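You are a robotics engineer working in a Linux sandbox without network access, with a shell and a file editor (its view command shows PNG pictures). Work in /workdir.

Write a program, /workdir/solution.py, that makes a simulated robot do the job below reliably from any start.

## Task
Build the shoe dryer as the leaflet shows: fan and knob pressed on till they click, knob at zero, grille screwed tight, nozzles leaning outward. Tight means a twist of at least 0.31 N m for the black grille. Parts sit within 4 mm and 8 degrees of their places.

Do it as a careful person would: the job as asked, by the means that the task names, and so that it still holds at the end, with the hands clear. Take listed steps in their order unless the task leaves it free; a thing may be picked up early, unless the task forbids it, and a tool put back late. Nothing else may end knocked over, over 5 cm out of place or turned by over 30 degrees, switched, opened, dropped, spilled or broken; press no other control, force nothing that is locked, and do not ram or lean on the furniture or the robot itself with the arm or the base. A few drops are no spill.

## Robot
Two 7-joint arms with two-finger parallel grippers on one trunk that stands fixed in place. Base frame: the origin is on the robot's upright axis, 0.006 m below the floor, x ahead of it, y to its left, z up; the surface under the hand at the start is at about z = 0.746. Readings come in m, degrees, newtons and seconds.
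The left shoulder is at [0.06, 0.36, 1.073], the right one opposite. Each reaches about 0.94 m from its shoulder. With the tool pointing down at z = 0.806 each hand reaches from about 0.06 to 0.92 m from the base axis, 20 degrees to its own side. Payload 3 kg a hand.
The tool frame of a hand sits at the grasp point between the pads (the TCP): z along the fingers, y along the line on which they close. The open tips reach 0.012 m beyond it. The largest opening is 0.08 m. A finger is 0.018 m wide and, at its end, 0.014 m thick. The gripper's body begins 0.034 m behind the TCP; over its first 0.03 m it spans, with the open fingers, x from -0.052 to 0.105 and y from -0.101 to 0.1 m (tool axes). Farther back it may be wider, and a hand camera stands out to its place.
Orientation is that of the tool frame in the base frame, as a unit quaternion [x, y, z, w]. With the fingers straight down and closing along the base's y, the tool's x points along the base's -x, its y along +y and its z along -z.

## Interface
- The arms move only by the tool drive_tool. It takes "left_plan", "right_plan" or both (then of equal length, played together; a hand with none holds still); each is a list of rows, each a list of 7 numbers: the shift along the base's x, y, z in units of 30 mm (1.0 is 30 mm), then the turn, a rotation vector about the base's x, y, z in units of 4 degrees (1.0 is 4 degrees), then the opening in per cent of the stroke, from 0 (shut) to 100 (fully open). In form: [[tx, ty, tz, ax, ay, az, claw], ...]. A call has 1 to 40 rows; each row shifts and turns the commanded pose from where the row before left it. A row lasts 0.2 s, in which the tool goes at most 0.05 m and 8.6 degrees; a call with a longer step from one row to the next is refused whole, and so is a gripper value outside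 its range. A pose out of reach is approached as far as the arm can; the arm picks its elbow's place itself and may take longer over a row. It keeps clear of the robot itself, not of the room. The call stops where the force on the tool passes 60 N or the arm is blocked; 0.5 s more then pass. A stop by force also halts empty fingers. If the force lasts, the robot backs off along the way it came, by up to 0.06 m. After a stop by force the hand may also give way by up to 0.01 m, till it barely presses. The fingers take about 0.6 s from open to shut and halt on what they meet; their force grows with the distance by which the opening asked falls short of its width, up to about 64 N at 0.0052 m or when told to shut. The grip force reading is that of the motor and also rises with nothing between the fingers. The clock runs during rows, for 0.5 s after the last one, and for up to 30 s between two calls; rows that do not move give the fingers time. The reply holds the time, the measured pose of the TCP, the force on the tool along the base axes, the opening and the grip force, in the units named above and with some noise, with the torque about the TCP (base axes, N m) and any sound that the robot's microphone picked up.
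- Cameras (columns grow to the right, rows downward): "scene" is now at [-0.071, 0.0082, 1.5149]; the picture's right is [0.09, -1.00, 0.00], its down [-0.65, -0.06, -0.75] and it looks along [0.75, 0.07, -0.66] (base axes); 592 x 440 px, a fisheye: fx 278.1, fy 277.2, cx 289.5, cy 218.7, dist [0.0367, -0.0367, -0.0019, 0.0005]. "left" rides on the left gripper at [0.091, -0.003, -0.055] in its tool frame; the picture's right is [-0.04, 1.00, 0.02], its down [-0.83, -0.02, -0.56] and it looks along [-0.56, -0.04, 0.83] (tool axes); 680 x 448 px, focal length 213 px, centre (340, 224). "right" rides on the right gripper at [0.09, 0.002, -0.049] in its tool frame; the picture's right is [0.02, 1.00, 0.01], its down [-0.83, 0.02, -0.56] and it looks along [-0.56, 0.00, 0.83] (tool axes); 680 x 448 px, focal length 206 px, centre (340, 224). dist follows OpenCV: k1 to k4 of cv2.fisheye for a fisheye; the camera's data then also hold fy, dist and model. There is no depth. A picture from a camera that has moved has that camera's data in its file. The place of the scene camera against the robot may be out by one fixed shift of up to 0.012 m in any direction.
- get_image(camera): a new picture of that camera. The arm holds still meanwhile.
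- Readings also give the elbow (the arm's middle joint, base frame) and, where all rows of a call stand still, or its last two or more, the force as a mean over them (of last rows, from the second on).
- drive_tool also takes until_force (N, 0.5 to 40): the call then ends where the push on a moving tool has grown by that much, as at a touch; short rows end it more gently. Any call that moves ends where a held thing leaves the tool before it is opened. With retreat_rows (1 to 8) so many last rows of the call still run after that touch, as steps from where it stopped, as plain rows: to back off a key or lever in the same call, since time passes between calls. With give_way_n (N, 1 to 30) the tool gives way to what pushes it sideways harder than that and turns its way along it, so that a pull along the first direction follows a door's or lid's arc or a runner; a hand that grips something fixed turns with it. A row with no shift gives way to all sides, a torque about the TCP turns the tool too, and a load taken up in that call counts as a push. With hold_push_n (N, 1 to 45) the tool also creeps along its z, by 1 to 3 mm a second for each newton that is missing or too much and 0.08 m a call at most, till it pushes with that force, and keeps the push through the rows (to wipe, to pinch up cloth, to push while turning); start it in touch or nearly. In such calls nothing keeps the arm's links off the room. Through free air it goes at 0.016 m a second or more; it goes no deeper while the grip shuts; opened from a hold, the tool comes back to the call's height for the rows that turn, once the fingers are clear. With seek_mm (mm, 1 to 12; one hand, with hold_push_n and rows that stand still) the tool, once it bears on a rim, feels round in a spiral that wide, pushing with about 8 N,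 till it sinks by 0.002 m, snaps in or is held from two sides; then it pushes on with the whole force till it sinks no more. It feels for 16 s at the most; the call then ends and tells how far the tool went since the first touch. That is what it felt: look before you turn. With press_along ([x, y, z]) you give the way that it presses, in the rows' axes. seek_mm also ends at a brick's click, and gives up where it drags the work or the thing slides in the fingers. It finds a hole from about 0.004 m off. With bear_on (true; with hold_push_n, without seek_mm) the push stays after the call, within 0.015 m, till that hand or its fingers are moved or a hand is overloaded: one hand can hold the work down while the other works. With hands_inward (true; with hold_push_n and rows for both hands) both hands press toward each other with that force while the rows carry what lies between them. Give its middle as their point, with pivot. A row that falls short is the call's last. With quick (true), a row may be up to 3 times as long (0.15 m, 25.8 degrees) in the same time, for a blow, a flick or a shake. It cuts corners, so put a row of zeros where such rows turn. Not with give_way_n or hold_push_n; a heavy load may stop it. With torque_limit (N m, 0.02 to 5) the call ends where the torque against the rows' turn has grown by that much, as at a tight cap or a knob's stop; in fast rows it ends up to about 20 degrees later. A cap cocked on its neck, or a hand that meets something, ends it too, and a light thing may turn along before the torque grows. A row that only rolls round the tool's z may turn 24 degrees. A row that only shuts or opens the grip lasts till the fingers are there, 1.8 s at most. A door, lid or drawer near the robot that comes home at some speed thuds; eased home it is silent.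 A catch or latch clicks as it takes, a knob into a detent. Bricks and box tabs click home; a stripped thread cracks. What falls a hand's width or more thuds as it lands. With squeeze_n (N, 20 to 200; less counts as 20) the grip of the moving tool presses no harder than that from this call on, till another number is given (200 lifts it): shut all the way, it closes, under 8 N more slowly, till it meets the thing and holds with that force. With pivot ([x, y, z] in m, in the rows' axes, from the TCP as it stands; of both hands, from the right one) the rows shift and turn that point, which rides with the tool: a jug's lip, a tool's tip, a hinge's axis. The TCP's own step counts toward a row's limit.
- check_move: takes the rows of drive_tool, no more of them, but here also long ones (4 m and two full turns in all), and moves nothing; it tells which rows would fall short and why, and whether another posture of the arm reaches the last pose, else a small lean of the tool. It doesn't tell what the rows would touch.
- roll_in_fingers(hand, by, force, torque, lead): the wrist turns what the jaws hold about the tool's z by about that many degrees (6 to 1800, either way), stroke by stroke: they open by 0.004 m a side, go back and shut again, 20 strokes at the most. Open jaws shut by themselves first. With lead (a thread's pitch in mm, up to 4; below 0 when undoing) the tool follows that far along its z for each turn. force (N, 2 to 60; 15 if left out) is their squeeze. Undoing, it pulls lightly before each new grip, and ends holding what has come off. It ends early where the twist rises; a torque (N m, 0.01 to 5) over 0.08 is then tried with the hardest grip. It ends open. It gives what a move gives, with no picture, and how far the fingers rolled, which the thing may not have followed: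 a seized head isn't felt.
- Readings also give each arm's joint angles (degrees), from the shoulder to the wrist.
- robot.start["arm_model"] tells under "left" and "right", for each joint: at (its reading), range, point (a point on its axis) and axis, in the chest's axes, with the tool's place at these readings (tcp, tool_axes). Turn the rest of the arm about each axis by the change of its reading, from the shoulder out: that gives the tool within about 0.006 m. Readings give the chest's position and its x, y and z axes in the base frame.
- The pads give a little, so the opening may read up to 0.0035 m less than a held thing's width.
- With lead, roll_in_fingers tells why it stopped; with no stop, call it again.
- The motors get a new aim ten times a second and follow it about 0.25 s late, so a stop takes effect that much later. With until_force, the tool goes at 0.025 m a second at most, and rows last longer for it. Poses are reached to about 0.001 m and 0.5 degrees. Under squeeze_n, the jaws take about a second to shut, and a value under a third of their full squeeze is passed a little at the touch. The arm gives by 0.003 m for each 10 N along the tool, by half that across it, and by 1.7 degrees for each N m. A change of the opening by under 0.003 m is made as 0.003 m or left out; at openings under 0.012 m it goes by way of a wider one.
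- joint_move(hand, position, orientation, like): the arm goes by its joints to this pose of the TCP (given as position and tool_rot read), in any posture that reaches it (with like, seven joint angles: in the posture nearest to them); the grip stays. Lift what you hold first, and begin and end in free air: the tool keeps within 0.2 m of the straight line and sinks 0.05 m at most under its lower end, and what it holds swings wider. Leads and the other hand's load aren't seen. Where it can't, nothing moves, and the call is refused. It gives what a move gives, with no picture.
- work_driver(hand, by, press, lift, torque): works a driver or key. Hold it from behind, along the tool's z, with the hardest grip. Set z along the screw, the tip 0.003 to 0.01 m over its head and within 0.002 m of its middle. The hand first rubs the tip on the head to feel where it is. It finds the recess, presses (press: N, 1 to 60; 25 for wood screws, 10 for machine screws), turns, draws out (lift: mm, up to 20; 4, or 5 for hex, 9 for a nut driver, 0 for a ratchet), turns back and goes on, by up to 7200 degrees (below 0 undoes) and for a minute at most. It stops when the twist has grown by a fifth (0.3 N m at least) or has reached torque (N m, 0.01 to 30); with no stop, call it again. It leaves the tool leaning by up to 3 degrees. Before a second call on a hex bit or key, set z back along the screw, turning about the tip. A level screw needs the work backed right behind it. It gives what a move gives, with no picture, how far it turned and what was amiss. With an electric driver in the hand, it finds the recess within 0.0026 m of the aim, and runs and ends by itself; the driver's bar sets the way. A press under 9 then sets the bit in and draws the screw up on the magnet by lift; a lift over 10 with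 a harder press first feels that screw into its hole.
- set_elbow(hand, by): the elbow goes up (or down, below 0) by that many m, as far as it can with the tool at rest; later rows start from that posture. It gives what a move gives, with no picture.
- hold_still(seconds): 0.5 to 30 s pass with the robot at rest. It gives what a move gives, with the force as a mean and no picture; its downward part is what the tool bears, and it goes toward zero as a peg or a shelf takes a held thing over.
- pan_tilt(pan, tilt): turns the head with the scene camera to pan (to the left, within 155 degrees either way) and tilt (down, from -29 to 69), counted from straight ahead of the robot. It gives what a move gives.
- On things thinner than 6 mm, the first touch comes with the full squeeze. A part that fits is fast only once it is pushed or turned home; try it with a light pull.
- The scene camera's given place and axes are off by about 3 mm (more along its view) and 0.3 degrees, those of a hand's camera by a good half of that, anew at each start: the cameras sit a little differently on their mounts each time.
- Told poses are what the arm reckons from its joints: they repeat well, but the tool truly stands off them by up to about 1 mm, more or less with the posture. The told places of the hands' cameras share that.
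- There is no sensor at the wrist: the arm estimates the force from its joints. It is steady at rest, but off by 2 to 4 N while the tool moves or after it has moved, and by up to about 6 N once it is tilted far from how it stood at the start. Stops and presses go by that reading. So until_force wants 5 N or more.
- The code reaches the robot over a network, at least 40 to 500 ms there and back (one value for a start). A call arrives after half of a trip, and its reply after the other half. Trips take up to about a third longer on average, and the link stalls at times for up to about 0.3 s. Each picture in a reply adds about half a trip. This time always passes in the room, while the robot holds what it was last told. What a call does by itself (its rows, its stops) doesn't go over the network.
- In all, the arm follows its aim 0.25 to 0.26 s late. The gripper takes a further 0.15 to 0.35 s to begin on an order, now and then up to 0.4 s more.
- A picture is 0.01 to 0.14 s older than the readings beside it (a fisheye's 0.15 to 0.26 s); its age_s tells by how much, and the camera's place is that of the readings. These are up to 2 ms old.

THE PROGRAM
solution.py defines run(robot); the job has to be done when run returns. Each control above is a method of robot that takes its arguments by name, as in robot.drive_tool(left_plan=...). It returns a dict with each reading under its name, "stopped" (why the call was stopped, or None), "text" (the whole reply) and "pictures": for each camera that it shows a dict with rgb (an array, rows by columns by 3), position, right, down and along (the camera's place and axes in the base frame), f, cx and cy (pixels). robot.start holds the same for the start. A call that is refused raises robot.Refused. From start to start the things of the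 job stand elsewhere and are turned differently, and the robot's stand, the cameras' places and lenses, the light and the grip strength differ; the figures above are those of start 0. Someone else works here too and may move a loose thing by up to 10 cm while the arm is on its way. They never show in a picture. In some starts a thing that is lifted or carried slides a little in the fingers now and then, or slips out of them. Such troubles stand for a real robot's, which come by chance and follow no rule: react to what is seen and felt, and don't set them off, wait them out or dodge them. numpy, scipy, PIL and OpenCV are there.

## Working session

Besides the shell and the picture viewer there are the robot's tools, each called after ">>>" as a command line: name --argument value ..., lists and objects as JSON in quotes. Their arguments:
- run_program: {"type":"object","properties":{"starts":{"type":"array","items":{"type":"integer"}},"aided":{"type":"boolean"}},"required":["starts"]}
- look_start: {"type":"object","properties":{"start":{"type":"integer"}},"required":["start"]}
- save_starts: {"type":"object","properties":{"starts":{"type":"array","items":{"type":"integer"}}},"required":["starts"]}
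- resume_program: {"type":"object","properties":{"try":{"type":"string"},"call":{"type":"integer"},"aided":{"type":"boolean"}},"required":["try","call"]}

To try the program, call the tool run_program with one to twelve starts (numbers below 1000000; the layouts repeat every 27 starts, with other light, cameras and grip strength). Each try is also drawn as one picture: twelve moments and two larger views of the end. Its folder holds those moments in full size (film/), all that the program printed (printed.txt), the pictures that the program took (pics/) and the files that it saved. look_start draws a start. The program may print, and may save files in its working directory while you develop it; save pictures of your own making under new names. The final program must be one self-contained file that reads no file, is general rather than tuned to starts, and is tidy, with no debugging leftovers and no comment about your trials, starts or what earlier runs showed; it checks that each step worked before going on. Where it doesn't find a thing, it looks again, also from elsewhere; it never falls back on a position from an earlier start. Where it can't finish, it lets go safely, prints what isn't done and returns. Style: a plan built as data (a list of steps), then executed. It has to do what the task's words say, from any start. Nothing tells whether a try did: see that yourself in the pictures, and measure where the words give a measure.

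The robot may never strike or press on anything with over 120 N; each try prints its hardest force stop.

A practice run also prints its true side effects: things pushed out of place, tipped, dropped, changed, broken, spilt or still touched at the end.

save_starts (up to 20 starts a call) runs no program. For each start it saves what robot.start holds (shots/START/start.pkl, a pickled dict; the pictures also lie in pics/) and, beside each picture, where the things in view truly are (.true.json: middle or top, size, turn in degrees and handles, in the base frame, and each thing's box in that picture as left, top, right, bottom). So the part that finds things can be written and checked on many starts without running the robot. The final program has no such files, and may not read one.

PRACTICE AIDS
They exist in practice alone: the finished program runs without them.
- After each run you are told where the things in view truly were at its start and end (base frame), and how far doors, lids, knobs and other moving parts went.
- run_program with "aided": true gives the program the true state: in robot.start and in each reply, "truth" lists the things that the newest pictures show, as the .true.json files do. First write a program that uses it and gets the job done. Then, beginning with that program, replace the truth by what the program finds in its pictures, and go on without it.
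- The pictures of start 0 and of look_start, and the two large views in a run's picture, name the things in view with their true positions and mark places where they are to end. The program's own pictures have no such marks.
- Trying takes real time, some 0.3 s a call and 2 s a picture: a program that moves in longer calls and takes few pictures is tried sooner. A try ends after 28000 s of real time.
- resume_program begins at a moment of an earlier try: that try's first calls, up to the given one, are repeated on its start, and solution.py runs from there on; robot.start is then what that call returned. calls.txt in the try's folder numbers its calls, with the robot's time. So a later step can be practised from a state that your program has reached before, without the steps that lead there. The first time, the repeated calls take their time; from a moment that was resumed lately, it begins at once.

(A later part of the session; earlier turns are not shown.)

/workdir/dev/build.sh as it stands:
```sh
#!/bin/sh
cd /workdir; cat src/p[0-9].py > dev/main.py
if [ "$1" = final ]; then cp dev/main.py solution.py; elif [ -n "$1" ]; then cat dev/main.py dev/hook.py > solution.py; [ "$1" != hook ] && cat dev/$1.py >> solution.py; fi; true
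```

>>> run_program --starts '[217,741,743,712,1152,746,1034,199]'

```text
start 217: the program ran to its end; ended at 1267 s after 786 calls; force stops 0; side effects: none; picture: runs/080_start217/film.png
truly, at the start (base frame, m): shoe dryer base middle [0.712, 0.096, 0.776], turned -96.0 degrees; short black duct middle [0.751, -0.176, 0.783], turned 138.0 degrees; teal nozzle middle [0.893, 0.447, 0.795], turned 79.0 degrees; short black duct middle [0.726, -0.101, 0.783], turned 34.0 degrees; teal nozzle middle [0.824, 0.502, 0.794], turned 38.0 degrees; long white duct middle [0.806, -0.097, 0.811], turned -168.0 degrees; teal nozzle middle [0.845, 0.313, 0.794], turned 151.0 degrees; long white duct middle [0.76, -0.309, 0.803], turned 166.0 degrees; teal nozzle middle [0.754, 0.371, 0.794], turned 102.0 degrees; yellow charcoal cartridge middle [0.84, -0.288, 0.762], turned -135.0 degrees; yellow charcoal cartridge middle [0.587, -0.238, 0.769], turned -96.0 degrees; blue filter middle [0.634, 0.498, 0.754], turned 166.0 degrees; white fan wheel middle [0.625, -0.139, 0.758], turned -96.0 degrees; black grille middle [0.614, 0.368, 0.762], turned -109.0 degrees; orange timer knob middle [0.723, 0.437, 0.755], turned 87.0 degrees; duct board middle [0.695, -0.184, 0.748], turned -96.0 degrees
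truly, at the end (base frame, m): shoe dryer base middle [0.714, 0.094, 0.776], turned -96.0 degrees; short black duct middle [0.653, 0.182, 0.831], turned 84.0 degrees; teal nozzle middle [0.655, 0.194, 0.897], turned 84.0 degrees; short black duct middle [0.635, 0.023, 0.831], turned 84.0 degrees; teal nozzle middle [0.634, 0.01, 0.897], turned -96.0 degrees; long white duct middle [0.793, 0.165, 0.859], turned 84.0 degrees; teal nozzle middle [0.795, 0.178, 0.953], turned 83.0 degrees; long white duct middle [0.775, 0.008, 0.859], turned -97.0 degrees; teal nozzle middle [0.774, -0.004, 0.953], turned -97.0 degrees; yellow charcoal cartridge middle [0.705, 0.015, 0.786], turned -42.0 degrees; yellow charcoal cartridge middle [0.723, 0.174, 0.786], turned -119.0 degrees; blue filter middle [0.714, 0.095, 0.801], turned 122.0 degrees; black grille middle [0.714, 0.094, 0.81], turned 94.0 degrees; orange timer knob middle [0.638, 0.103, 0.802], turned -97.0 degrees
[698] second low nozzle: the part is not yet off its peg
[786] The shoe dryer is built.
[786] time 1267.1 cpu 164

start 741: the program ran to its end; ended at 866 s after 566 calls; force stops 0; side effects: none; picture: runs/080_start741/film.png
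truly, at the start (base frame, m): shoe dryer base middle [0.631, 0.068, 0.783], turned -90.0 degrees; short black duct middle [0.666, -0.198, 0.79], turned -41.0 degrees; teal nozzle middle [0.76, 0.375, 0.801], turned 83.0 degrees; short black duct middle [0.749, -0.065, 0.758], turned 164.0 degrees; teal nozzle middle [0.685, 0.384, 0.801], turned 83.0 degrees; long white duct middle [0.655, -0.133, 0.817], turned -42.0 degrees; teal nozzle middle [0.747, 0.268, 0.801], turned -97.0 degrees; long white duct middle [0.797, -0.326, 0.81], turned 47.0 degrees; teal nozzle middle [0.652, 0.262, 0.801], turned 158.0 degrees; yellow charcoal cartridge middle [0.794, -0.17, 0.768], turned -39.0 degrees; yellow charcoal cartridge middle [0.54, -0.277, 0.776], turned -90.0 degrees; blue filter middle [0.523, 0.44, 0.76], turned -6.0 degrees; white fan wheel middle [0.567, -0.175, 0.765], turned -90.0 degrees; black grille middle [0.479, 0.255, 0.766], turned -19.0 degrees; orange timer knob middle [0.612, 0.398, 0.761], turned -167.0 degrees; duct board middle [0.642, -0.212, 0.754], turned -90.0 degrees
truly, at the end (base frame, m): shoe dryer base middle [0.631, 0.068, 0.783], turned -90.0 degrees; short black duct middle [0.56, 0.148, 0.838], turned -90.0 degrees; teal nozzle middle [0.561, 0.16, 0.904], turned 90.0 degrees; short black duct middle [0.561, -0.012, 0.838], turned 91.0 degrees; teal nozzle middle [0.561, -0.024, 0.904], turned -90.0 degrees; long white duct middle [0.702, 0.149, 0.866], turned -90.0 degrees; teal nozzle middle [0.702, -0.025, 0.96], turned -90.0 degrees; long white duct middle [0.702, -0.011, 0.866], turned 90.0 degrees; teal nozzle middle [0.701, 0.162, 0.96], turned 90.0 degrees; yellow charcoal cartridge middle [0.631, 0.148, 0.792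], turned -118.0 degrees; yellow charcoal cartridge middle [0.631, -0.012, 0.792], turned -48.0 degrees; blue filter middle [0.63, 0.068, 0.808], turned -38.0 degrees; black grille middle [0.631, 0.068, 0.817], turned 84.0 degrees; orange timer knob middle [0.554, 0.068, 0.809], turned -90.0 degrees
[566] The shoe dryer is built.
[566] time 865.9 cpu 130

start 743: the program ran to its end; ended at 1250 s after 657 calls; force stops 0; side effects: none; picture: runs/080_start743/film.png
truly, at the start (base frame, m): shoe dryer base middle [0.66, 0.11, 0.785], turned -82.0 degrees; short black duct middle [0.732, -0.152, 0.792], turned 59.0 degrees; teal nozzle middle [0.747, 0.632, 0.762], turned 161.0 degrees; short black duct middle [0.706, -0.067, 0.792], turned -21.0 degrees; teal nozzle middle [0.623, 0.483, 0.804], turned 50.0 degrees; long white duct middle [0.759, -0.235, 0.821], turned -101.0 degrees; teal nozzle middle [0.727, 0.332, 0.804], turned -93.0 degrees; long white duct middle [0.839, -0.1, 0.821], turned -96.0 degrees; teal nozzle middle [0.631, 0.322, 0.804], turned 12.0 degrees; yellow charcoal cartridge middle [0.802, -0.222, 0.778], turned 124.0 degrees; yellow charcoal cartridge middle [0.604, -0.234, 0.778], turned -83.0 degrees; blue filter middle [0.497, 0.474, 0.761], turned 167.0 degrees; white fan wheel middle [0.619, -0.124, 0.766], turned -83.0 degrees; black grille middle [0.524, 0.33, 0.77], turned -30.0 degrees; orange timer knob middle [0.585, 0.415, 0.762], turned 157.0 degrees; duct board middle [0.701, -0.153, 0.755], turned -83.0 degrees
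truly, at the end (base frame, m): shoe dryer base middle [0.656, 0.112, 0.785], turned -82.0 degrees; short black duct middle [0.571, 0.185, 0.843], turned 98.0 degrees; teal nozzle middle [0.57, 0.198, 0.912], turned 98.0 degrees; short black duct middle [0.595, 0.019, 0.843], turned -82.0 degrees; teal nozzle middle [0.742, 0.026, 0.97], turned -83.0 degrees; long white duct middle [0.718, 0.205, 0.872], turned -83.0 degrees; teal nozzle middle [0.596, 0.006, 0.912], turned -82.0 degrees; long white duct middle [0.741, 0.04, 0.872], turned -83.0 degrees; teal nozzle middle [0.716, 0.218, 0.97], turned 95.0 degrees; yellow charcoal cartridge middle [0.667, 0.029, 0.796], turned 112.0 degrees; yellow charcoal cartridge middle [0.645, 0.195, 0.795], turned -155.0 degrees; blue filter middle [0.657, 0.112, 0.811], turned 135.0 degrees; black grille middle [0.656, 0.112, 0.82], turned -11.0 degrees; orange timer knob middle [0.576, 0.101, 0.812], turned -83.0 degrees; nozzle board middle [0.62, 0.395, 0.756], turned -93.0 degrees
[657] The shoe dryer is built.
[657] time 1249.3 cpu 113

start 712: the program ran to its end; ended at 1211 s after 744 calls; force stops 0; side effects: none; picture: runs/080_start712/film.png
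truly, at the start (base frame, m): shoe dryer base middle [0.702, 0.073, 0.784], turned -89.0 degrees; short black duct middle [0.739, -0.191, 0.791], turned 92.0 degrees; teal nozzle middle [0.809, 0.446, 0.802], turned -3.0 degrees; short black duct middle [0.772, -0.256, 0.791], turned -69.0 degrees; teal nozzle middle [0.694, 0.418, 0.802], turned -155.0 degrees; long white duct middle [0.83, -0.211, 0.819], turned 77.0 degrees; teal nozzle middle [0.804, 0.28, 0.802], turned -91.0 degrees; long white duct middle [0.745, -0.119, 0.811], turned -130.0 degrees; teal nozzle middle [0.727, 0.282, 0.802], turned -91.0 degrees; yellow charcoal cartridge middle [0.756, -0.325, 0.777], turned -20.0 degrees; yellow charcoal cartridge middle [0.609, -0.31, 0.777], turned -88.0 degrees; blue filter middle [0.533, 0.426, 0.761], turned -146.0 degrees; white fan wheel middle [0.633, -0.208, 0.766], turned -88.0 degrees; black grille middle [0.596, 0.295, 0.77], turned 152.0 degrees; orange timer knob middle [0.606, 0.387, 0.762], turned -24.0 degrees; nozzle board middle [0.681, 0.339, 0.756], turned -91.0 degrees
truly, at the end (base frame, m): shoe dryer base middle [0.702, 0.073, 0.784], turned -89.0 degrees; short black duct middle [0.631, 0.152, 0.839], turned 91.0 degrees; teal nozzle middle [0.773, -0.019, 0.96], turned -90.0 degrees; short black duct middle [0.633, -0.007, 0.839], turned -89.0 degrees; teal nozzle middle [0.771, 0.165, 0.96], turned 92.0 degrees; long white duct middle [0.773, -0.006, 0.867], turned 90.0 degrees; teal nozzle middle [0.631, 0.165, 0.905], turned 92.0 degrees; long white duct middle [0.772, 0.153, 0.867], turned -88.0 degrees; teal nozzle middle [0.633, -0.02, 0.905], turned -89.0 degrees; yellow charcoal cartridge middle [0.703, -0.006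, 0.794], turned 127.0 degrees; yellow charcoal cartridge middle [0.701, 0.152, 0.794], turned -171.0 degrees; blue filter middle [0.703, 0.073, 0.809], turned -177.0 degrees; black grille middle [0.702, 0.073, 0.818], turned -177.0 degrees; orange timer knob middle [0.626, 0.072, 0.81], turned -91.0 degrees
[344] second long duct: the part has left the fingers
[660] second low nozzle: the part has left the fingers
[744] The shoe dryer is built.
[744] time 1211.0 cpu 174

start 1152: the program ran to its end; ended at 828 s after 587 calls; force stops 0; side effects: none; picture: runs/080_start1152/film.png
truly, at the start (base frame, m): shoe dryer base middle [0.617, 0.132, 0.781], turned 4.0 degrees; short black duct middle [0.885, -0.055, 0.755], turned 123.0 degrees; teal nozzle middle [0.848, 0.476, 0.798], turned -21.0 degrees; short black duct middle [0.69, -0.184, 0.787], turned -177.0 degrees; teal nozzle middle [0.772, 0.454, 0.798], turned 83.0 degrees; long white duct middle [0.75, -0.099, 0.816], turned -52.0 degrees; teal nozzle middle [0.827, 0.335, 0.798], turned -97.0 degrees; long white duct middle [0.808, -0.201, 0.816], turned -44.0 degrees; teal nozzle middle [0.758, 0.344, 0.798], turned -97.0 degrees; yellow charcoal cartridge middle [0.626, -0.24, 0.773], turned -93.0 degrees; yellow charcoal cartridge middle [0.565, -0.237, 0.773], turned -93.0 degrees; blue filter middle [0.583, 0.521, 0.754], turned -125.0 degrees; white fan wheel middle [0.599, -0.134, 0.762], turned -93.0 degrees; black grille middle [0.507, 0.383, 0.758], turned -14.0 degrees; orange timer knob middle [0.682, 0.429, 0.757], turned -77.0 degrees; duct board middle [0.673, -0.176, 0.751], turned -93.0 degrees
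truly, at the end (base frame, m): shoe dryer base middle [0.612, 0.135, 0.781], turned 4.0 degrees; short black duct middle [0.699, 0.068, 0.837], turned 4.0 degrees; teal nozzle middle [0.512, 0.2, 0.962], turned -176.0 degrees; short black duct middle [0.536, 0.057, 0.837], turned -176.0 degrees; teal nozzle middle [0.702, 0.214, 0.962], turned 4.0 degrees; long white duct middle [0.689, 0.213, 0.865], turned 4.0 degrees; teal nozzle middle [0.523, 0.056, 0.905], turned -176.0 degrees; long white duct middle [0.526, 0.202, 0.865], turned 4.0 degrees; teal nozzle middle [0.712, 0.069, 0.905], turned 4.0 degrees; yellow charcoal cartridge middle [0.693, 0.14, 0.79], turned -132.0 degrees; yellow charcoal cartridge middle [0.53, 0.13, 0.79], turned -85.0 degrees; blue filter middle [0.613, 0.135, 0.806], turned -143.0 degrees; black grille middle [0.612, 0.135, 0.815], turned 28.0 degrees; orange timer knob middle [0.618, 0.056, 0.807], turned 6.0 degrees
[451] second short duct: the right arm stopped: out of reach
[587] The shoe dryer is built.
[587] time 827.8 cpu 157

start 746: the program ran to its end; ended at 1499 s after 830 calls; force stops 0; side effects: none; picture: runs/080_start746/film.png
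truly, at the start (base frame, m): shoe dryer base middle [0.7, 0.027, 0.778], turned -98.0 degrees; short black duct middle [0.851, -0.375, 0.753], turned -109.0 degrees; teal nozzle middle [0.842, 0.375, 0.796], turned 80.0 degrees; short black duct middle [0.813, -0.194, 0.784], turned -94.0 degrees; teal nozzle middle [0.771, 0.388, 0.796], turned 80.0 degrees; long white duct middle [0.788, -0.267, 0.812], turned 28.0 degrees; teal nozzle middle [0.822, 0.263, 0.796], turned -100.0 degrees; long white duct middle [0.724, -0.354, 0.812], turned 100.0 degrees; teal nozzle middle [0.751, 0.276, 0.796], turned -100.0 degrees; yellow charcoal cartridge middle [0.732, -0.296, 0.77], turned 36.0 degrees; yellow charcoal cartridge middle [0.562, -0.303, 0.77], turned -98.0 degrees; blue filter middle [0.696, 0.439, 0.755], turned 35.0 degrees; white fan wheel middle [0.604, -0.205, 0.76], turned -98.0 degrees; black grille middle [0.607, 0.243, 0.764], turned 42.0 degrees; orange timer knob middle [0.692, 0.361, 0.756], turned 33.0 degrees; nozzle board middle [0.718, 0.34, 0.75], turned -100.0 degrees
truly, at the end (base frame, m): shoe dryer base middle [0.7, 0.027, 0.778], turned -98.0 degrees; short black duct middle [0.619, -0.043, 0.833], turned 82.0 degrees; teal nozzle middle [0.783, 0.11, 0.956], turned 83.0 degrees; short black duct middle [0.64, 0.116, 0.833], turned -97.0 degrees; teal nozzle middle [0.758, -0.075, 0.956], turned -98.0 degrees; long white duct middle [0.781, 0.097, 0.861], turned 82.0 degrees; teal nozzle middle [0.642, 0.128, 0.9], turned 83.0 degrees; long white duct middle [0.76, -0.062, 0.861], turned -97.0 degrees; teal nozzle middle [0.618, -0.056, 0.9], turned -97.0 degrees; yellow charcoal cartridge middle [0.69, -0.053, 0.787], turned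 -108.0 degrees; yellow charcoal cartridge middle [0.711, 0.106, 0.787], turned -43.0 degrees; blue filter middle [0.7, 0.027, 0.803], turned 76.0 degrees; black grille middle [0.7, 0.027, 0.812], turned 9.0 degrees; orange timer knob middle [0.623, 0.037, 0.804], turned -95.0 degrees
[197] knob: the knob is not where it was
[746] second low nozzle: the part has left the fingers
[830] The shoe dryer is built.
[830] time 1498.6 cpu 179

start 1034: the program ran to its end; ended at 1031 s after 651 calls; force stops 0; side effects: none; picture: runs/080_start1034/film.png
truly, at the start (base frame, m): shoe dryer base middle [0.688, 0.002, 0.775], turned -81.0 degrees; short black duct middle [0.868, -0.179, 0.782], turned -121.0 degrees; teal nozzle middle [0.78, 0.444, 0.785], turned 109.0 degrees; short black duct middle [0.823, -0.231, 0.782], turned -178.0 degrees; teal nozzle middle [0.658, 0.373, 0.792], turned 117.0 degrees; long white duct middle [0.856, -0.343, 0.81], turned 149.0 degrees; teal nozzle middle [0.776, 0.313, 0.792], turned -63.0 degrees; long white duct middle [0.865, -0.271, 0.81], turned 90.0 degrees; teal nozzle middle [0.681, 0.26, 0.792], turned 152.0 degrees; yellow charcoal cartridge middle [0.787, -0.393, 0.749], turned 11.0 degrees; yellow charcoal cartridge middle [0.644, -0.334, 0.768], turned -83.0 degrees; blue filter middle [0.547, 0.366, 0.751], turned 103.0 degrees; white fan wheel middle [0.659, -0.229, 0.757], turned -83.0 degrees; black grille middle [0.582, 0.2, 0.76], turned 112.0 degrees; orange timer knob middle [0.58, 0.275, 0.752], turned 160.0 degrees; nozzle board middle [0.641, 0.304, 0.746], turned -63.0 degrees
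truly, at the end (base frame, m): shoe dryer base middle [0.687, 0.001, 0.775], turned -81.0 degrees; short black duct middle [0.63, -0.089, 0.83], turned -81.0 degrees; teal nozzle middle [0.604, 0.082, 0.897], turned 99.0 degrees; short black duct middle [0.605, 0.07, 0.83], turned 99.0 degrees; teal nozzle middle [0.744, 0.103, 0.953], turned 97.0 degrees; long white duct middle [0.77, -0.067, 0.858], turned -81.0 degrees; teal nozzle middle [0.632, -0.102, 0.897], turned -81.0 degrees; long white duct middle [0.746, 0.091, 0.858], turned 98.0 degrees; teal nozzle middle [0.772, -0.08, 0.953], turned -82.0 degrees; yellow charcoal cartridge middle [0.7, -0.078, 0.785], turned 28.0 degrees; yellow charcoal cartridge middle [0.675, 0.08, 0.785], turned 8.0 degrees; blue filter middle [0.687, 0.001, 0.8], turned 61.0 degrees; black grille middle [0.687, 0.001, 0.809], turned 112.0 degrees; orange timer knob middle [0.611, -0.011, 0.801], turned -79.0 degrees
[369] first long duct: the part has left the fingers
[651] The shoe dryer is built.
[651] time 1030.9 cpu 144

start 199: the program ran to its end; ended at 1270 s after 675 calls; force stops 0; side effects: none; picture: runs/080_start199/film.png
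truly, at the start (base frame, m): shoe dryer base middle [0.702, 0.073, 0.784], turned -89.0 degrees; short black duct middle [0.739, -0.191, 0.791], turned 92.0 degrees; teal nozzle middle [0.809, 0.447, 0.802], turned -3.0 degrees; short black duct middle [0.772, -0.256, 0.791], turned -69.0 degrees; teal nozzle middle [0.694, 0.418, 0.802], turned -155.0 degrees; long white duct middle [0.83, -0.21, 0.819], turned 77.0 degrees; teal nozzle middle [0.804, 0.281, 0.802], turned -91.0 degrees; long white duct middle [0.748, -0.12, 0.811], turned -133.0 degrees; teal nozzle middle [0.726, 0.282, 0.802], turned -91.0 degrees; yellow charcoal cartridge middle [0.756, -0.325, 0.777], turned -20.0 degrees; yellow charcoal cartridge middle [0.609, -0.31, 0.777], turned -88.0 degrees; blue filter middle [0.532, 0.426, 0.761], turned -146.0 degrees; white fan wheel middle [0.633, -0.208, 0.766], turned -88.0 degrees; black grille middle [0.595, 0.295, 0.77], turned 152.0 degrees; orange timer knob middle [0.605, 0.387, 0.762], turned -24.0 degrees; nozzle board middle [0.681, 0.339, 0.756], turned -91.0 degrees
truly, at the end (base frame, m): shoe dryer base middle [0.71, 0.07, 0.784], turned -96.0 degrees; short black duct middle [0.632, -0.001, 0.839], turned 84.0 degrees; teal nozzle middle [0.77, -0.03, 0.96], turned -95.0 degrees; short black duct middle [0.648, 0.156, 0.839], turned -96.0 degrees; teal nozzle middle [0.789, 0.154, 0.96], turned 84.0 degrees; long white duct middle [0.771, -0.017, 0.867], turned 84.0 degrees; teal nozzle middle [0.65, 0.168, 0.905], turned 85.0 degrees; long white duct middle [0.788, 0.141, 0.867], turned -96.0 degrees; teal nozzle middle [0.63, -0.014, 0.905], turned -96.0 degrees; yellow charcoal cartridge middle [0.701, -0.009, 0.794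], turned -66.0 degrees; yellow charcoal cartridge middle [0.718, 0.149, 0.794], turned 174.0 degrees; blue filter middle [0.71, 0.07, 0.809], turned 166.0 degrees; black grille middle [0.71, 0.07, 0.818], turned 176.0 degrees; orange timer knob middle [0.634, 0.078, 0.81], turned -96.0 degrees
[675] The shoe dryer is built.
[675] time 1270.3 cpu 85
```

```bash
cd /workdir && dev/build.sh final && diff solution_069.py solution.py | grep -c '^[<>]'; grep -c "_H\b\|pickle\|truth" solution.py; md5sum solution.py
```

```text
17
0
70c03d9edc8245a593a00eee70cd35bd  solution.py
```

>>> run_program --starts '[232,233,234,235,236,237,238,239,240,241,242,243]'

```text
start 232: the program ran to its end; ended at 966 s after 628 calls; force stops 0; side effects: none; picture: runs/081_start232/film.png
truly, at the start (base frame, m): shoe dryer base middle [0.674, 0.244, 0.788], turned -83.0 degrees; short black duct middle [0.726, 0.0, 0.795], turned -156.0 degrees; teal nozzle middle [0.702, 0.642, 0.806], turned 43.0 degrees; short black duct middle [0.729, -0.086, 0.795], turned 12.0 degrees; teal nozzle middle [0.614, 0.613, 0.806], turned 28.0 degrees; long white duct middle [0.843, 0.011, 0.823], turned -108.0 degrees; teal nozzle middle [0.757, 0.504, 0.806], turned -73.0 degrees; long white duct middle [0.856, -0.073, 0.823], turned 54.0 degrees; teal nozzle middle [0.699, 0.458, 0.806], turned 105.0 degrees; yellow charcoal cartridge middle [0.782, -0.031, 0.781], turned -59.0 degrees; yellow charcoal cartridge middle [0.624, -0.111, 0.781], turned -79.0 degrees; blue filter middle [0.44, 0.611, 0.761], turned -139.0 degrees; white fan wheel middle [0.631, -0.004, 0.77], turned -79.0 degrees; black grille middle [0.581, 0.422, 0.773], turned 168.0 degrees;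 orange timer knob middle [0.605, 0.554, 0.765], turned 32.0 degrees; duct board middle [0.713, -0.026, 0.759], turned -79.0 degrees
truly, at the end (base frame, m): shoe dryer base middle [0.666, 0.235, 0.788], turned -83.0 degrees; short black duct middle [0.585, 0.307, 0.844], turned -83.0 degrees; teal nozzle middle [0.726, 0.337, 0.968], turned 97.0 degrees; short black duct middle [0.605, 0.146, 0.844], turned -83.0 degrees; teal nozzle middle [0.748, 0.15, 0.968], turned -83.0 degrees; long white duct middle [0.728, 0.324, 0.872], turned 97.0 degrees; teal nozzle middle [0.583, 0.319, 0.912], turned 97.0 degrees; long white duct middle [0.747, 0.163, 0.872], turned 97.0 degrees; teal nozzle middle [0.607, 0.133, 0.912], turned -83.0 degrees; yellow charcoal cartridge middle [0.676, 0.155, 0.798], turned 28.0 degrees; yellow charcoal cartridge middle [0.656, 0.316, 0.798], turned -122.0 degrees; blue filter middle [0.665, 0.235, 0.813], turned 111.0 degrees; black grille middle [0.666, 0.235, 0.822], turned -170.0 degrees; orange timer knob middle [0.588, 0.226, 0.814], turned -85.0 degrees; nozzle board middle [0.629, 0.521, 0.759], turned -73.0 degrees
The shoe dryer is built.

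start 233: the program ran to its end; ended at 1246 s after 755 calls; force stops 0; side effects: dryer board b was pushed out of place; picture: runs/081_start233/film.png
truly, at the start (base frame, m): shoe dryer base middle [0.7, 0.027, 0.778], turned -98.0 degrees; short black duct middle [0.853, -0.378, 0.753], turned -107.0 degrees; teal nozzle middle [0.842, 0.375, 0.796], turned 80.0 degrees; short black duct middle [0.813, -0.194, 0.784], turned -94.0 degrees; teal nozzle middle [0.771, 0.388, 0.796], turned 80.0 degrees; long white duct middle [0.788, -0.267, 0.812], turned 28.0 degrees; teal nozzle middle [0.822, 0.263, 0.796], turned -100.0 degrees; long white duct middle [0.724, -0.354, 0.812], turned 100.0 degrees; teal nozzle middle [0.751, 0.276, 0.796], turned -100.0 degrees; yellow charcoal cartridge middle [0.732, -0.296, 0.77], turned 36.0 degrees; yellow charcoal cartridge middle [0.562, -0.303, 0.77], turned -98.0 degrees; blue filter middle [0.696, 0.439, 0.755], turned 35.0 degrees; white fan wheel middle [0.604, -0.205, 0.76], turned -98.0 degrees; black grille middle [0.607, 0.243, 0.764], turned 42.0 degrees; orange timer knob middle [0.692, 0.361, 0.756], turned 33.0 degrees; nozzle board middle [0.719, 0.34, 0.75], turned -100.0 degrees
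truly, at the end (base frame, m): shoe dryer base middle [0.691, 0.03, 0.778], turned -98.0 degrees; short black duct middle [0.61, -0.039, 0.833], turned -97.0 degrees; teal nozzle middle [0.633, 0.133, 0.9], turned 81.0 degrees; short black duct middle [0.631, 0.119, 0.833], turned -99.0 degrees; teal nozzle middle [0.609, -0.052, 0.9], turned -97.0 degrees; long white duct middle [0.772, 0.1, 0.861], turned 82.0 degrees; teal nozzle middle [0.748, -0.072, 0.956], turned -98.0 degrees; long white duct middle [0.75, -0.059, 0.861], turned 83.0 degrees; teal nozzle middle [0.773, 0.113, 0.956], turned 83.0 degrees; yellow charcoal cartridge middle [0.68, -0.049, 0.787], turned -62.0 degrees; yellow charcoal cartridge middle [0.702, 0.11, 0.787], turned -26.0 degrees; blue filter middle [0.691, 0.03, 0.803], turned 80.0 degrees; black grille middle [0.691, 0.03, 0.812], turned 9.0 degrees; orange timer knob middle [0.614, 0.041, 0.804], turned -97.0 degrees
first cartridge: the cartridge is not where it was
second high nozzle: the nozzle is not where it was
The shoe dryer is built.

start 234: the program ran to its end; ended at 1754 s after 963 calls; force stops 0; side effects: none; picture: runs/081_start234/film.png
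truly, at the start (base frame, m): shoe dryer base middle [0.617, 0.133, 0.781], turned 4.0 degrees; short black duct middle [0.881, -0.049, 0.755], turned 122.0 degrees; teal nozzle middle [0.847, 0.477, 0.798], turned -21.0 degrees; short black duct middle [0.69, -0.184, 0.787], turned -177.0 degrees; teal nozzle middle [0.772, 0.454, 0.798], turned 83.0 degrees; long white duct middle [0.75, -0.098, 0.816], turned -52.0 degrees; teal nozzle middle [0.827, 0.335, 0.798], turned -97.0 degrees; long white duct middle [0.808, -0.2, 0.816], turned -44.0 degrees; teal nozzle middle [0.758, 0.344, 0.798], turned -97.0 degrees; yellow charcoal cartridge middle [0.626, -0.24, 0.773], turned -93.0 degrees; yellow charcoal cartridge middle [0.565, -0.237, 0.773], turned -93.0 degrees; blue filter middle [0.583, 0.522, 0.754], turned -125.0 degrees; white fan wheel middle [0.599, -0.134, 0.762], turned -93.0 degrees; black grille middle [0.507, 0.383, 0.758], turned -14.0 degrees; orange timer knob middle [0.681, 0.429, 0.757], turned -77.0 degrees; duct board middle [0.673, -0.176, 0.751], turned -93.0 degrees
truly, at the end (base frame, m): shoe dryer base middle [0.614, 0.139, 0.781], turned 2.0 degrees; short black duct middle [0.699, 0.07, 0.837], turned 3.0 degrees; teal nozzle middle [0.517, 0.208, 0.962], turned -178.0 degrees; short black duct middle [0.536, 0.064, 0.837], turned -178.0 degrees; teal nozzle middle [0.706, 0.215, 0.962], turned 2.0 degrees; long white duct middle [0.693, 0.215, 0.865], turned 2.0 degrees; teal nozzle middle [0.522, 0.064, 0.905], turned -178.0 degrees; long white duct middle [0.53, 0.208, 0.865], turned 2.0 degrees; teal nozzle middle [0.712, 0.07, 0.905], turned 2.0 degrees; yellow charcoal cartridge middle [0.696, 0.142, 0.791], turned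 -141.0 degrees; yellow charcoal cartridge middle [0.533, 0.136, 0.79], turned -79.0 degrees; blue filter middle [0.615, 0.14, 0.806], turned -161.0 degrees; black grille middle [0.614, 0.139, 0.815], turned 12.0 degrees; orange timer knob middle [0.617, 0.06, 0.807], turned 2.0 degrees
grille: the grille is not where it was
second low nozzle: the part has left the fingers
second low nozzle: the fingers met something on the way down
second low nozzle: the fingers did not close on the part
second low nozzle: the fingers met something on the way down
second low nozzle: the fingers met something on the way down
second low nozzle: the fingers met something on the way down
second low nozzle: the fingers met something on the way down
second low nozzle: the part has left the fingers
The shoe dryer is built.

start 235: the program ran to its end; ended at 953 s after 625 calls; force stops 0; side effects: none; picture: runs/081_start235/film.png
truly, at the start (base frame, m): shoe dryer base middle [0.681, 0.14, 0.775], turned -89.0 degrees; short black duct middle [0.742, -0.26, 0.782], turned -110.0 degrees; teal nozzle middle [0.786, 0.45, 0.793], turned 84.0 degrees; short black duct middle [0.809, -0.167, 0.782], turned -48.0 degrees; teal nozzle middle [0.716, 0.457, 0.793], turned 84.0 degrees; long white duct middle [0.728, -0.07, 0.81], turned 174.0 degrees; teal nozzle middle [0.776, 0.341, 0.793], turned -96.0 degrees; long white duct middle [0.748, -0.148, 0.81], turned -123.0 degrees; teal nozzle middle [0.705, 0.347, 0.793], turned -96.0 degrees; yellow charcoal cartridge middle [0.68, -0.233, 0.768], turned -88.0 degrees; yellow charcoal cartridge middle [0.619, -0.235, 0.768], turned -88.0 degrees; blue filter middle [0.594, 0.523, 0.752], turned 113.0 degrees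; white fan wheel middle [0.643, -0.132, 0.757], turned -88.0 degrees; black grille middle [0.535, 0.375, 0.761], turned -97.0 degrees; orange timer knob middle [0.653, 0.445, 0.753], turned 92.0 degrees; nozzle board middle [0.669, 0.406, 0.747], turned -96.0 degrees
truly, at the end (base frame, m): shoe dryer base middle [0.68, 0.139, 0.775], turned -88.0 degrees; short black duct middle [0.612, 0.057, 0.83], turned -89.0 degrees; teal nozzle middle [0.754, 0.049, 0.953], turned -88.0 degrees; short black duct middle [0.607, 0.217, 0.83], turned -89.0 degrees; teal nozzle middle [0.749, 0.235, 0.953], turned 91.0 degrees; long white duct middle [0.749, 0.222, 0.858], turned 92.0 degrees; teal nozzle middle [0.606, 0.23, 0.897], turned 93.0 degrees; long white duct middle [0.754, 0.062, 0.858], turned -88.0 degrees; teal nozzle middle [0.613, 0.045, 0.897], turned -88.0 degrees; yellow charcoal cartridge middle [0.683, 0.059, 0.785], turned 167.0 degrees; yellow charcoal cartridge middle [0.678, 0.219, 0.785], turned -148.0 degrees; blue filter middle [0.681, 0.139, 0.8], turned 88.0 degrees; black grille middle [0.68, 0.139, 0.809], turned -146.0 degrees; orange timer knob middle [0.603, 0.137, 0.801], turned -89.0 degrees
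The shoe dryer is built.

start 236: the program ran to its end; ended at 900 s after 645 calls; force stops 0; side effects: none; picture: runs/081_start236/film.png
truly, at the start (base frame, m): shoe dryer base middle [0.705, 0.091, 0.791], turned -90.0 degrees; short black duct middle [0.72, -0.147, 0.798], turned 95.0 degrees; teal nozzle middle [0.856, 0.483, 0.809], turned -111.0 degrees; short black duct middle [0.764, -0.272, 0.798], turned 19.0 degrees; teal nozzle middle [0.767, 0.445, 0.809], turned 89.0 degrees; long white duct middle [0.836, -0.165, 0.827], turned -132.0 degrees; teal nozzle middle [0.848, 0.308, 0.809], turned 44.0 degrees; long white duct middle [0.848, -0.268, 0.827], turned -75.0 degrees; teal nozzle middle [0.764, 0.329, 0.809], turned -91.0 degrees; yellow charcoal cartridge middle [0.91, -0.077, 0.775], turned 8.0 degrees; yellow charcoal cartridge middle [0.603, -0.258, 0.783], turned -90.0 degrees; blue filter middle [0.57, 0.502, 0.765], turned 24.0 degrees; white fan wheel middle [0.634, -0.148, 0.771], turned -90.0 degrees; black grille middle [0.578, 0.288, 0.773], turned 20.0 degrees; orange timer knob middle [0.697, 0.41, 0.766], turned -138.0 degrees; duct board middle [0.713, -0.189, 0.76], turned -90.0 degrees
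truly, at the end (base frame, m): shoe dryer base middle [0.705, 0.093, 0.791], turned -91.0 degrees; short black duct middle [0.628, 0.008, 0.849], turned 89.0 degrees; teal nozzle middle [0.627, -0.006, 0.921], turned -91.0 degrees; short black duct middle [0.631, 0.18, 0.849], turned 89.0 degrees; teal nozzle middle [0.631, 0.193, 0.921], turned 89.0 degrees; long white duct middle [0.782, 0.177, 0.879], turned -91.0 degrees; teal nozzle middle [0.778, -0.008, 0.98], turned -91.0 degrees; long white duct middle [0.778, 0.006, 0.879], turned -91.0 degrees; teal nozzle middle [0.782, 0.191, 0.98], turned 89.0 degrees; yellow charcoal cartridge middle [0.703, 0.006, 0.801], turned -157.0 degrees; yellow charcoal cartridge middle [0.706, 0.178, 0.801], turned -113.0 degrees; blue filter middle [0.705, 0.092, 0.817], turned -7.0 degrees; black grille middle [0.705, 0.093, 0.827], turned 107.0 degrees; orange timer knob middle [0.622, 0.094, 0.818], turned -91.0 degrees
The shoe dryer is built.

start 237: the program ran to its end; ended at 908 s after 608 calls; force stops 0; side effects: none; picture: runs/081_start237/film.png
truly, at the start (base frame, m): shoe dryer base middle [0.648, 0.02, 0.771], turned -95.0 degrees; short black duct middle [0.705, -0.194, 0.778], turned 158.0 degrees; teal nozzle middle [0.791, 0.417, 0.789], turned -144.0 degrees; short black duct middle [0.681, -0.297, 0.778], turned -64.0 degrees; teal nozzle middle [0.717, 0.379, 0.789], turned 97.0 degrees; long white duct middle [0.663, -0.381, 0.807], turned -64.0 degrees; teal nozzle middle [0.801, 0.278, 0.789], turned -83.0 degrees; long white duct middle [0.85, -0.36, 0.75], turned -105.0 degrees; teal nozzle middle [0.735, 0.24, 0.789], turned 66.0 degrees; yellow charcoal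 cartridge middle [0.582, -0.336, 0.764], turned -96.0 degrees; yellow charcoal cartridge middle [0.521, -0.329, 0.764], turned -96.0 degrees; blue filter middle [0.546, 0.401, 0.748], turned 152.0 degrees; white fan wheel middle [0.56, -0.228, 0.753], turned -96.0 degrees; black grille middle [0.576, 0.222, 0.757], turned 126.0 degrees; orange timer knob middle [0.648, 0.337, 0.748], turned 33.0 degrees; duct board middle [0.632, -0.274, 0.742], turned -96.0 degrees
truly, at the end (base frame, m): shoe dryer base middle [0.647, 0.02, 0.771], turned -95.0 degrees; short black duct middle [0.569, -0.055, 0.828], turned 86.0 degrees; teal nozzle middle [0.713, -0.08, 0.953], turned -94.0 degrees; short black duct middle [0.582, 0.107, 0.828], turned -95.0 degrees; teal nozzle middle [0.728, 0.109, 0.953], turned 85.0 degrees; long white duct middle [0.726, 0.096, 0.856], turned 85.0 degrees; teal nozzle middle [0.583, 0.12, 0.896], turned 85.0 degrees; long white duct middle [0.713, -0.067, 0.856], turned -94.0 degrees; teal nozzle middle [0.568, -0.068, 0.896], turned -94.0 degrees; yellow charcoal cartridge middle [0.641, -0.061, 0.781], turned -36.0 degrees; yellow charcoal cartridge middle [0.653, 0.103, 0.781], turned -19.0 degrees; blue filter middle [0.647, 0.02, 0.797], turned 115.0 degrees; black grille middle [0.647, 0.02, 0.806], turned 153.0 degrees; orange timer knob middle [0.569, 0.027, 0.798], turned -96.0 degrees
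The shoe dryer is built.

start 238: the program ran to its end; ended at 1035 s after 735 calls; force stops 0; side effects: none; picture: runs/081_start238/film.png
truly, at the start (base frame, m): shoe dryer base middle [0.726, 0.034, 0.774], turned -76.0 degrees; short black duct middle [0.941, -0.264, 0.781], turned -93.0 degrees; teal nozzle middle [0.692, 0.447, 0.792], turned 111.0 degrees; short black duct middle [0.854, -0.306, 0.781], turned -156.0 degrees; teal nozzle middle [0.593, 0.387, 0.792], turned 148.0 degrees; long white duct middle [0.9, -0.166, 0.809], turned 60.0 degrees; teal nozzle middle [0.781, 0.305, 0.792], turned -64.0 degrees; long white duct middle [0.857, -0.12, 0.809], turned 65.0 degrees; teal nozzle middle [0.711, 0.271, 0.792], turned -64.0 degrees; yellow charcoal cartridge middle [0.819, -0.256, 0.766], turned -99.0 degrees; yellow charcoal cartridge middle [0.719, -0.326, 0.766], turned -71.0 degrees; blue filter middle [0.459, 0.343, 0.75], turned 128.0 degrees; white fan wheel middle [0.712, -0.218, 0.755], turned -71.0 degrees; black grille middle [0.505, 0.182, 0.757], turned 129.0 degrees; orange timer knob middle [0.663, 0.236, 0.751], turned 87.0 degrees; nozzle board middle [0.644, 0.3, 0.745], turned -64.0 degrees
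truly, at the end (base frame, m): shoe dryer base middle [0.685, 0.024, 0.774], turned -76.0 degrees; short black duct middle [0.635, -0.071, 0.83], turned 104.0 degrees; teal nozzle middle [0.732, 0.133, 0.955], turned 105.0 degrees; short black duct middle [0.596, 0.086, 0.83], turned -77.0 degrees; teal nozzle middle [0.593, 0.099, 0.898], turned 103.0 degrees; long white duct middle [0.774, -0.038, 0.858], turned 104.0 degrees; teal nozzle middle [0.777, -0.051, 0.955], turned -77.0 degrees; long white duct middle [0.735, 0.121, 0.858], turned 105.0 degrees; teal nozzle middle [0.638, -0.084, 0.898], turned -76.0 degrees; yellow charcoal cartridge middle [0.666, 0.104, 0.783], turned 69.0 degrees; yellow charcoal cartridge middle [0.704, -0.055, 0.784], turned 1.0 degrees; blue filter middle [0.685, 0.025, 0.799], turned 96.0 degrees; black grille middle [0.685, 0.024, 0.808], turned 0.0 degrees; orange timer knob middle [0.608, 0.006, 0.8], turned -74.0 degrees
first cartridge: the part has left the fingers
The shoe dryer is built.

start 239: the program ran to its end; ended at 1277 s after 661 calls; force stops 0; side effects: none; picture: runs/081_start239/film.png
truly, at the start (base frame, m): shoe dryer base middle [0.659, 0.297, 0.79], turned -80.0 degrees; short black duct middle [0.709, 0.101, 0.796], turned -86.0 degrees; teal nozzle middle [0.749, 0.654, 0.807], turned 99.0 degrees; short black duct middle [0.729, -0.013, 0.796], turned 108.0 degrees; teal nozzle middle [0.618, 0.697, 0.807], turned -105.0 degrees; long white duct middle [0.88, -0.156, 0.763], turned 179.0 degrees; teal nozzle middle [0.769, 0.506, 0.807], turned 91.0 degrees; long white duct middle [0.796, -0.161, 0.768], turned -168.0 degrees; teal nozzle middle [0.693, 0.533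, 0.807], turned -83.0 degrees; yellow charcoal cartridge middle [0.823, -0.097, 0.762], turned 142.0 degrees; yellow charcoal cartridge middle [0.625, -0.064, 0.782], turned -80.0 degrees; blue filter middle [0.46, 0.675, 0.761], turned -116.0 degrees; white fan wheel middle [0.635, 0.048, 0.77], turned -80.0 degrees; black grille middle [0.49, 0.494, 0.771], turned -6.0 degrees; orange timer knob middle [0.648, 0.582, 0.765], turned -179.0 degrees
truly, at the end (base frame, m): shoe dryer base middle [0.657, 0.296, 0.79], turned -79.0 degrees; short black duct middle [0.599, 0.2, 0.848], turned -79.0 degrees; teal nozzle middle [0.602, 0.186, 0.918], turned -79.0 degrees; short black duct middle [0.568, 0.366, 0.848], turned 100.0 degrees; teal nozzle middle [0.712, 0.407, 0.977], turned 101.0 degrees; long white duct middle [0.746, 0.227, 0.877], turned 100.0 degrees; teal nozzle middle [0.566, 0.379, 0.918], turned 100.0 degrees; long white duct middle [0.715, 0.394, 0.877], turned 101.0 degrees; teal nozzle middle [0.748, 0.214, 0.977], turned -80.0 degrees; yellow charcoal cartridge middle [0.672, 0.213, 0.8], turned 155.0 degrees; yellow charcoal cartridge middle [0.641, 0.38, 0.799], turned -99.0 degrees; blue filter middle [0.657, 0.296, 0.816], turned -144.0 degrees; black grille middle [0.657, 0.296, 0.825], turned 28.0 degrees; orange timer knob middle [0.576, 0.281, 0.817], turned -79.0 degrees
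grille: the grille is not where it was
The shoe dryer is built.

start 240: the program ran to its end; ended at 1041 s after 782 calls; force stops 0; side effects: none; picture: runs/081_start240/film.png
truly, at the start (base frame, m): shoe dryer base middle [0.665, 0.306, 0.789], turned -79.0 degrees; short black duct middle [0.743, 0.052, 0.796], turned 69.0 degrees; teal nozzle middle [0.718, 0.708, 0.808], turned 178.0 degrees; short black duct middle [0.717, 0.134, 0.796], turned 175.0 degrees; teal nozzle middle [0.642, 0.65, 0.808], turned 100.0 degrees; long white duct middle [0.894, 0.229, 0.763], turned -17.0 degrees; teal nozzle middle [0.733, 0.552, 0.808], turned -80.0 degrees; long white duct middle [0.828, 0.057, 0.825], turned -166.0 degrees; teal nozzle middle [0.67, 0.524, 0.808], turned 89.0 degrees; yellow charcoal cartridge middle [0.867, -0.032, 0.781], turned -8.0 degrees; yellow charcoal cartridge middle [0.628, -0.045, 0.781], turned -81.0 degrees; blue filter middle [0.507, 0.683, 0.765], turned 7.0 degrees; white fan wheel middle [0.64, 0.065, 0.77], turned -81.0 degrees; black grille middle [0.517, 0.495, 0.774], turned 115.0 degrees; orange timer knob middle [0.575, 0.584, 0.766], turned -164.0 degrees; nozzle board middle [0.609, 0.587, 0.76], turned -80.0 degrees
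truly, at the end (base frame, m): shoe dryer base middle [0.623, 0.301, 0.789], turned -80.0 degrees; short black duct middle [0.537, 0.371, 0.846], turned 100.0 degrees; teal nozzle middle [0.712, 0.218, 0.974], turned -80.0 degrees; short black duct middle [0.564, 0.207, 0.846], turned 101.0 degrees; teal nozzle middle [0.68, 0.408, 0.974], turned 100.0 degrees; long white duct middle [0.709, 0.231, 0.875], turned -80.0 degrees; teal nozzle middle [0.534, 0.384, 0.916], turned 100.0 degrees; long white duct middle [0.682, 0.395, 0.875], turned -80.0 degrees; teal nozzle middle [0.566, 0.194, 0.916], turned -79.0 degrees; yellow charcoal cartridge middle [0.636, 0.219, 0.799], turned 66.0 degrees; yellow charcoal cartridge middle [0.609, 0.383, 0.799], turned -124.0 degrees; blue filter middle [0.624, 0.301, 0.815], turned -41.0 degrees; black grille middle [0.623, 0.301, 0.824], turned 160.0 degrees; orange timer knob middle [0.543, 0.288, 0.816], turned -80.0 degrees; nozzle board middle [0.609, 0.587, 0.76], turned -80.0 degrees
first long duct: the part has left the fingers
The shoe dryer is built.

start 241: the program ran to its end; ended at 1818 s after 926 calls; force stops 0; side effects: dryer board b was pushed out of place; picture: runs/081_start241/film.png
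truly, at the start (base frame, m): shoe dryer base middle [0.646, 0.284, 0.77], turned -81.0 degrees; short black duct middle [0.779, 0.012, 0.777], turned -50.0 degrees; teal nozzle middle [0.711, 0.676, 0.789], turned 111.0 degrees; short black duct middle [0.794, 0.106, 0.777], turned 137.0 degrees; teal nozzle middle [0.643, 0.651, 0.789], turned 111.0 degrees; long white duct middle [0.851, -0.049, 0.805], turned -173.0 degrees; teal nozzle middle [0.752, 0.568, 0.789], turned -69.0 degrees; long white duct middle [0.857, -0.186, 0.749], turned -87.0 degrees; teal nozzle middle [0.684, 0.543, 0.789], turned -69.0 degrees; yellow charcoal cartridge middle [0.856, 0.06, 0.755], turned 69.0 degrees; yellow charcoal cartridge middle [0.612, -0.091, 0.762], turned -80.0 degrees; blue filter middle [0.473, 0.607, 0.747], turned -110.0 degrees; white fan wheel middle [0.622, 0.017, 0.752], turned -80.0 degrees; black grille middle [0.42, 0.489, 0.747], turned -80.0 degrees; orange timer knob middle [0.579, 0.623, 0.748], turned 63.0 degrees; duct board middle [0.704, -0.008, 0.741], turned -80.0 degrees
truly, at the end (base frame, m): shoe dryer base middle [0.646, 0.281, 0.77], turned -80.0 degrees; short black duct middle [0.561, 0.35, 0.826], turned 99.0 degrees; teal nozzle middle [0.56, 0.363, 0.894], turned 99.0 degrees; short black duct middle [0.588, 0.189, 0.826], turned 100.0 degrees; teal nozzle middle [0.733, 0.201, 0.951], turned -80.0 degrees; long white duct middle [0.703, 0.374, 0.855], turned -80.0 degrees; teal nozzle middle [0.701, 0.388, 0.951], turned 100.0 degrees; long white duct middle [0.73, 0.213, 0.855], turned 99.0 degrees; teal nozzle middle [0.59, 0.175, 0.894], turned -80.0 degrees; yellow charcoal cartridge middle [0.659, 0.2, 0.78], turned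 179.0 degrees; yellow charcoal cartridge middle [0.632, 0.362, 0.78], turned -105.0 degrees; blue filter middle [0.646, 0.282, 0.795], turned -140.0 degrees; black grille middle [0.646, 0.281, 0.804], turned 95.0 degrees; orange timer knob middle [0.568, 0.268, 0.796], turned -81.0 degrees; nozzle board middle [0.413, 0.456, 0.771], turned -62.0 degrees
second high nozzle: the left hand has met something
first low nozzle: the nozzle is not where it was
The shoe dryer is built.

start 242: the program ran to its end; ended at 872 s after 585 calls; force stops 0; side effects: none; picture: runs/081_start242/film.png
truly, at the start (base frame, m): shoe dryer base middle [0.687, -0.001, 0.771], turned -96.0 degrees; short black duct middle [0.709, -0.181, 0.777], turned 17.0 degrees; teal nozzle middle [0.857, 0.345, 0.781], turned -121.0 degrees; short black duct middle [0.699, -0.337, 0.777], turned 84.0 degrees; teal nozzle middle [0.702, 0.414, 0.789], turned 141.0 degrees; long white duct middle [0.806, -0.308, 0.807], turned 87.0 degrees; teal nozzle middle [0.821, 0.256, 0.789], turned -84.0 degrees; long white duct middle [0.809, -0.249, 0.807], turned -113.0 degrees; teal nozzle middle [0.752, 0.249, 0.789], turned -84.0 degrees; yellow charcoal cartridge middle [0.733, -0.265, 0.763], turned -117.0 degrees; yellow charcoal cartridge middle [0.556, -0.338, 0.763], turned -96.0 degrees; blue filter middle [0.564, 0.406, 0.746], turned -98.0 degrees; white fan wheel middle [0.596, -0.234, 0.751], turned -96.0 degrees; black grille middle [0.583, 0.215, 0.755], turned -111.0 degrees; orange timer knob middle [0.674, 0.278, 0.747], turned 89.0 degrees; nozzle board middle [0.705, 0.301, 0.741], turned -84.0 degrees
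truly, at the end (base frame, m): shoe dryer base middle [0.687, 0.0, 0.771], turned -96.0 degrees; short black duct middle [0.605, -0.077, 0.828], turned 85.0 degrees; teal nozzle middle [0.77, 0.09, 0.957], turned 85.0 degrees; short black duct middle [0.621, 0.09, 0.828], turned 84.0 degrees; teal nozzle middle [0.752, -0.105, 0.957], turned -96.0 degrees; long white duct middle [0.769, 0.076, 0.858], turned 85.0 degrees; teal nozzle middle [0.622, 0.103, 0.898], turned 84.0 degrees; long white duct middle [0.753, -0.092, 0.858], turned -96.0 degrees; teal nozzle middle [0.603, -0.09, 0.898], turned -95.0 degrees; yellow charcoal cartridge middle [0.679, -0.084, 0.78], turned -66.0 degrees; yellow charcoal cartridge middle [0.695, 0.083, 0.78], turned -41.0 degrees; blue filter middle [0.687, 0.0, 0.796], turned -132.0 degrees; black grille middle [0.687, 0.0, 0.806], turned -127.0 degrees; orange timer knob middle [0.606, 0.007, 0.798], turned -96.0 degrees
The shoe dryer is built.

start 243: the program ran to its end; ended at 1486 s after 799 calls; force stops 0; side effects: none; picture: runs/081_start243/film.png
truly, at the start (base frame, m): shoe dryer base middle [0.604, 0.126, 0.786], turned -1.0 degrees; short black duct middle [0.718, -0.31, 0.793], turned -126.0 degrees; teal nozzle middle [0.831, 0.438, 0.804], turned 87.0 degrees; short black duct middle [0.732, -0.187, 0.793], turned -42.0 degrees; teal nozzle middle [0.753, 0.442, 0.804], turned 87.0 degrees; long white duct middle [0.794, -0.221, 0.822], turned -140.0 degrees; teal nozzle middle [0.825, 0.323, 0.804], turned -93.0 degrees; long white duct middle [0.724, -0.099, 0.822], turned 145.0 degrees; teal nozzle middle [0.748, 0.327, 0.804], turned -93.0 degrees; yellow charcoal cartridge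 middle [0.754, -0.117, 0.778], turned -77.0 degrees; yellow charcoal cartridge middle [0.546, -0.256, 0.778], turned -95.0 degrees; blue filter middle [0.564, 0.471, 0.761], turned 45.0 degrees; white fan wheel middle [0.585, -0.151, 0.767], turned -95.0 degrees; black grille middle [0.513, 0.366, 0.767], turned 63.0 degrees; orange timer knob middle [0.685, 0.492, 0.762], turned 46.0 degrees; nozzle board middle [0.704, 0.387, 0.755], turned -93.0 degrees
truly, at the end (base frame, m): shoe dryer base middle [0.604, 0.127, 0.786], turned -1.0 degrees; short black duct middle [0.687, 0.051, 0.843], turned -1.0 degrees; teal nozzle middle [0.703, 0.199, 0.972], turned -1.0 degrees; short black duct middle [0.519, 0.054, 0.843], turned -1.0 degrees; teal nozzle middle [0.506, 0.053, 0.913], turned -180.0 degrees; long white duct middle [0.522, 0.203, 0.873], turned 179.0 degrees; teal nozzle middle [0.7, 0.051, 0.913], turned -1.0 degrees; long white duct middle [0.69, 0.199, 0.873], turned -1.0 degrees; teal nozzle middle [0.509, 0.203, 0.972], turned 179.0 degrees; yellow charcoal cartridge middle [0.688, 0.125, 0.796], turned -132.0 degrees; yellow charcoal cartridge middle [0.52, 0.128, 0.796], turned -74.0 degrees; blue filter middle [0.605, 0.126, 0.812], turned 25.0 degrees; black grille middle [0.604, 0.127, 0.821], turned -63.0 degrees; orange timer knob middle [0.603, 0.046, 0.813], turned -2.0 degrees
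first high nozzle: the part has left the fingers
second low nozzle: the part has left the fingers
withdrawing: the part has left the fingers
first short duct: no hand can bring the part to its seat
first short duct: no hand can bring the part to its seat
first short duct: no hand can bring the part to its seat
first short duct: no hand can bring the part to its seat
first short duct: no hand can bring the part to its seat
first short duct: no hand can bring the part to its seat
first short duct: no hand can bring the part to its seat
first short duct: no hand can bring the part to its seat
first short duct: no hand can bring the part to its seat
first short duct: no hand can bring the part to its seat
first short duct: no hand can bring the part to its seat
first short duct: no hand can bring the part to its seat
Not done: first short duct, second low nozzle
```

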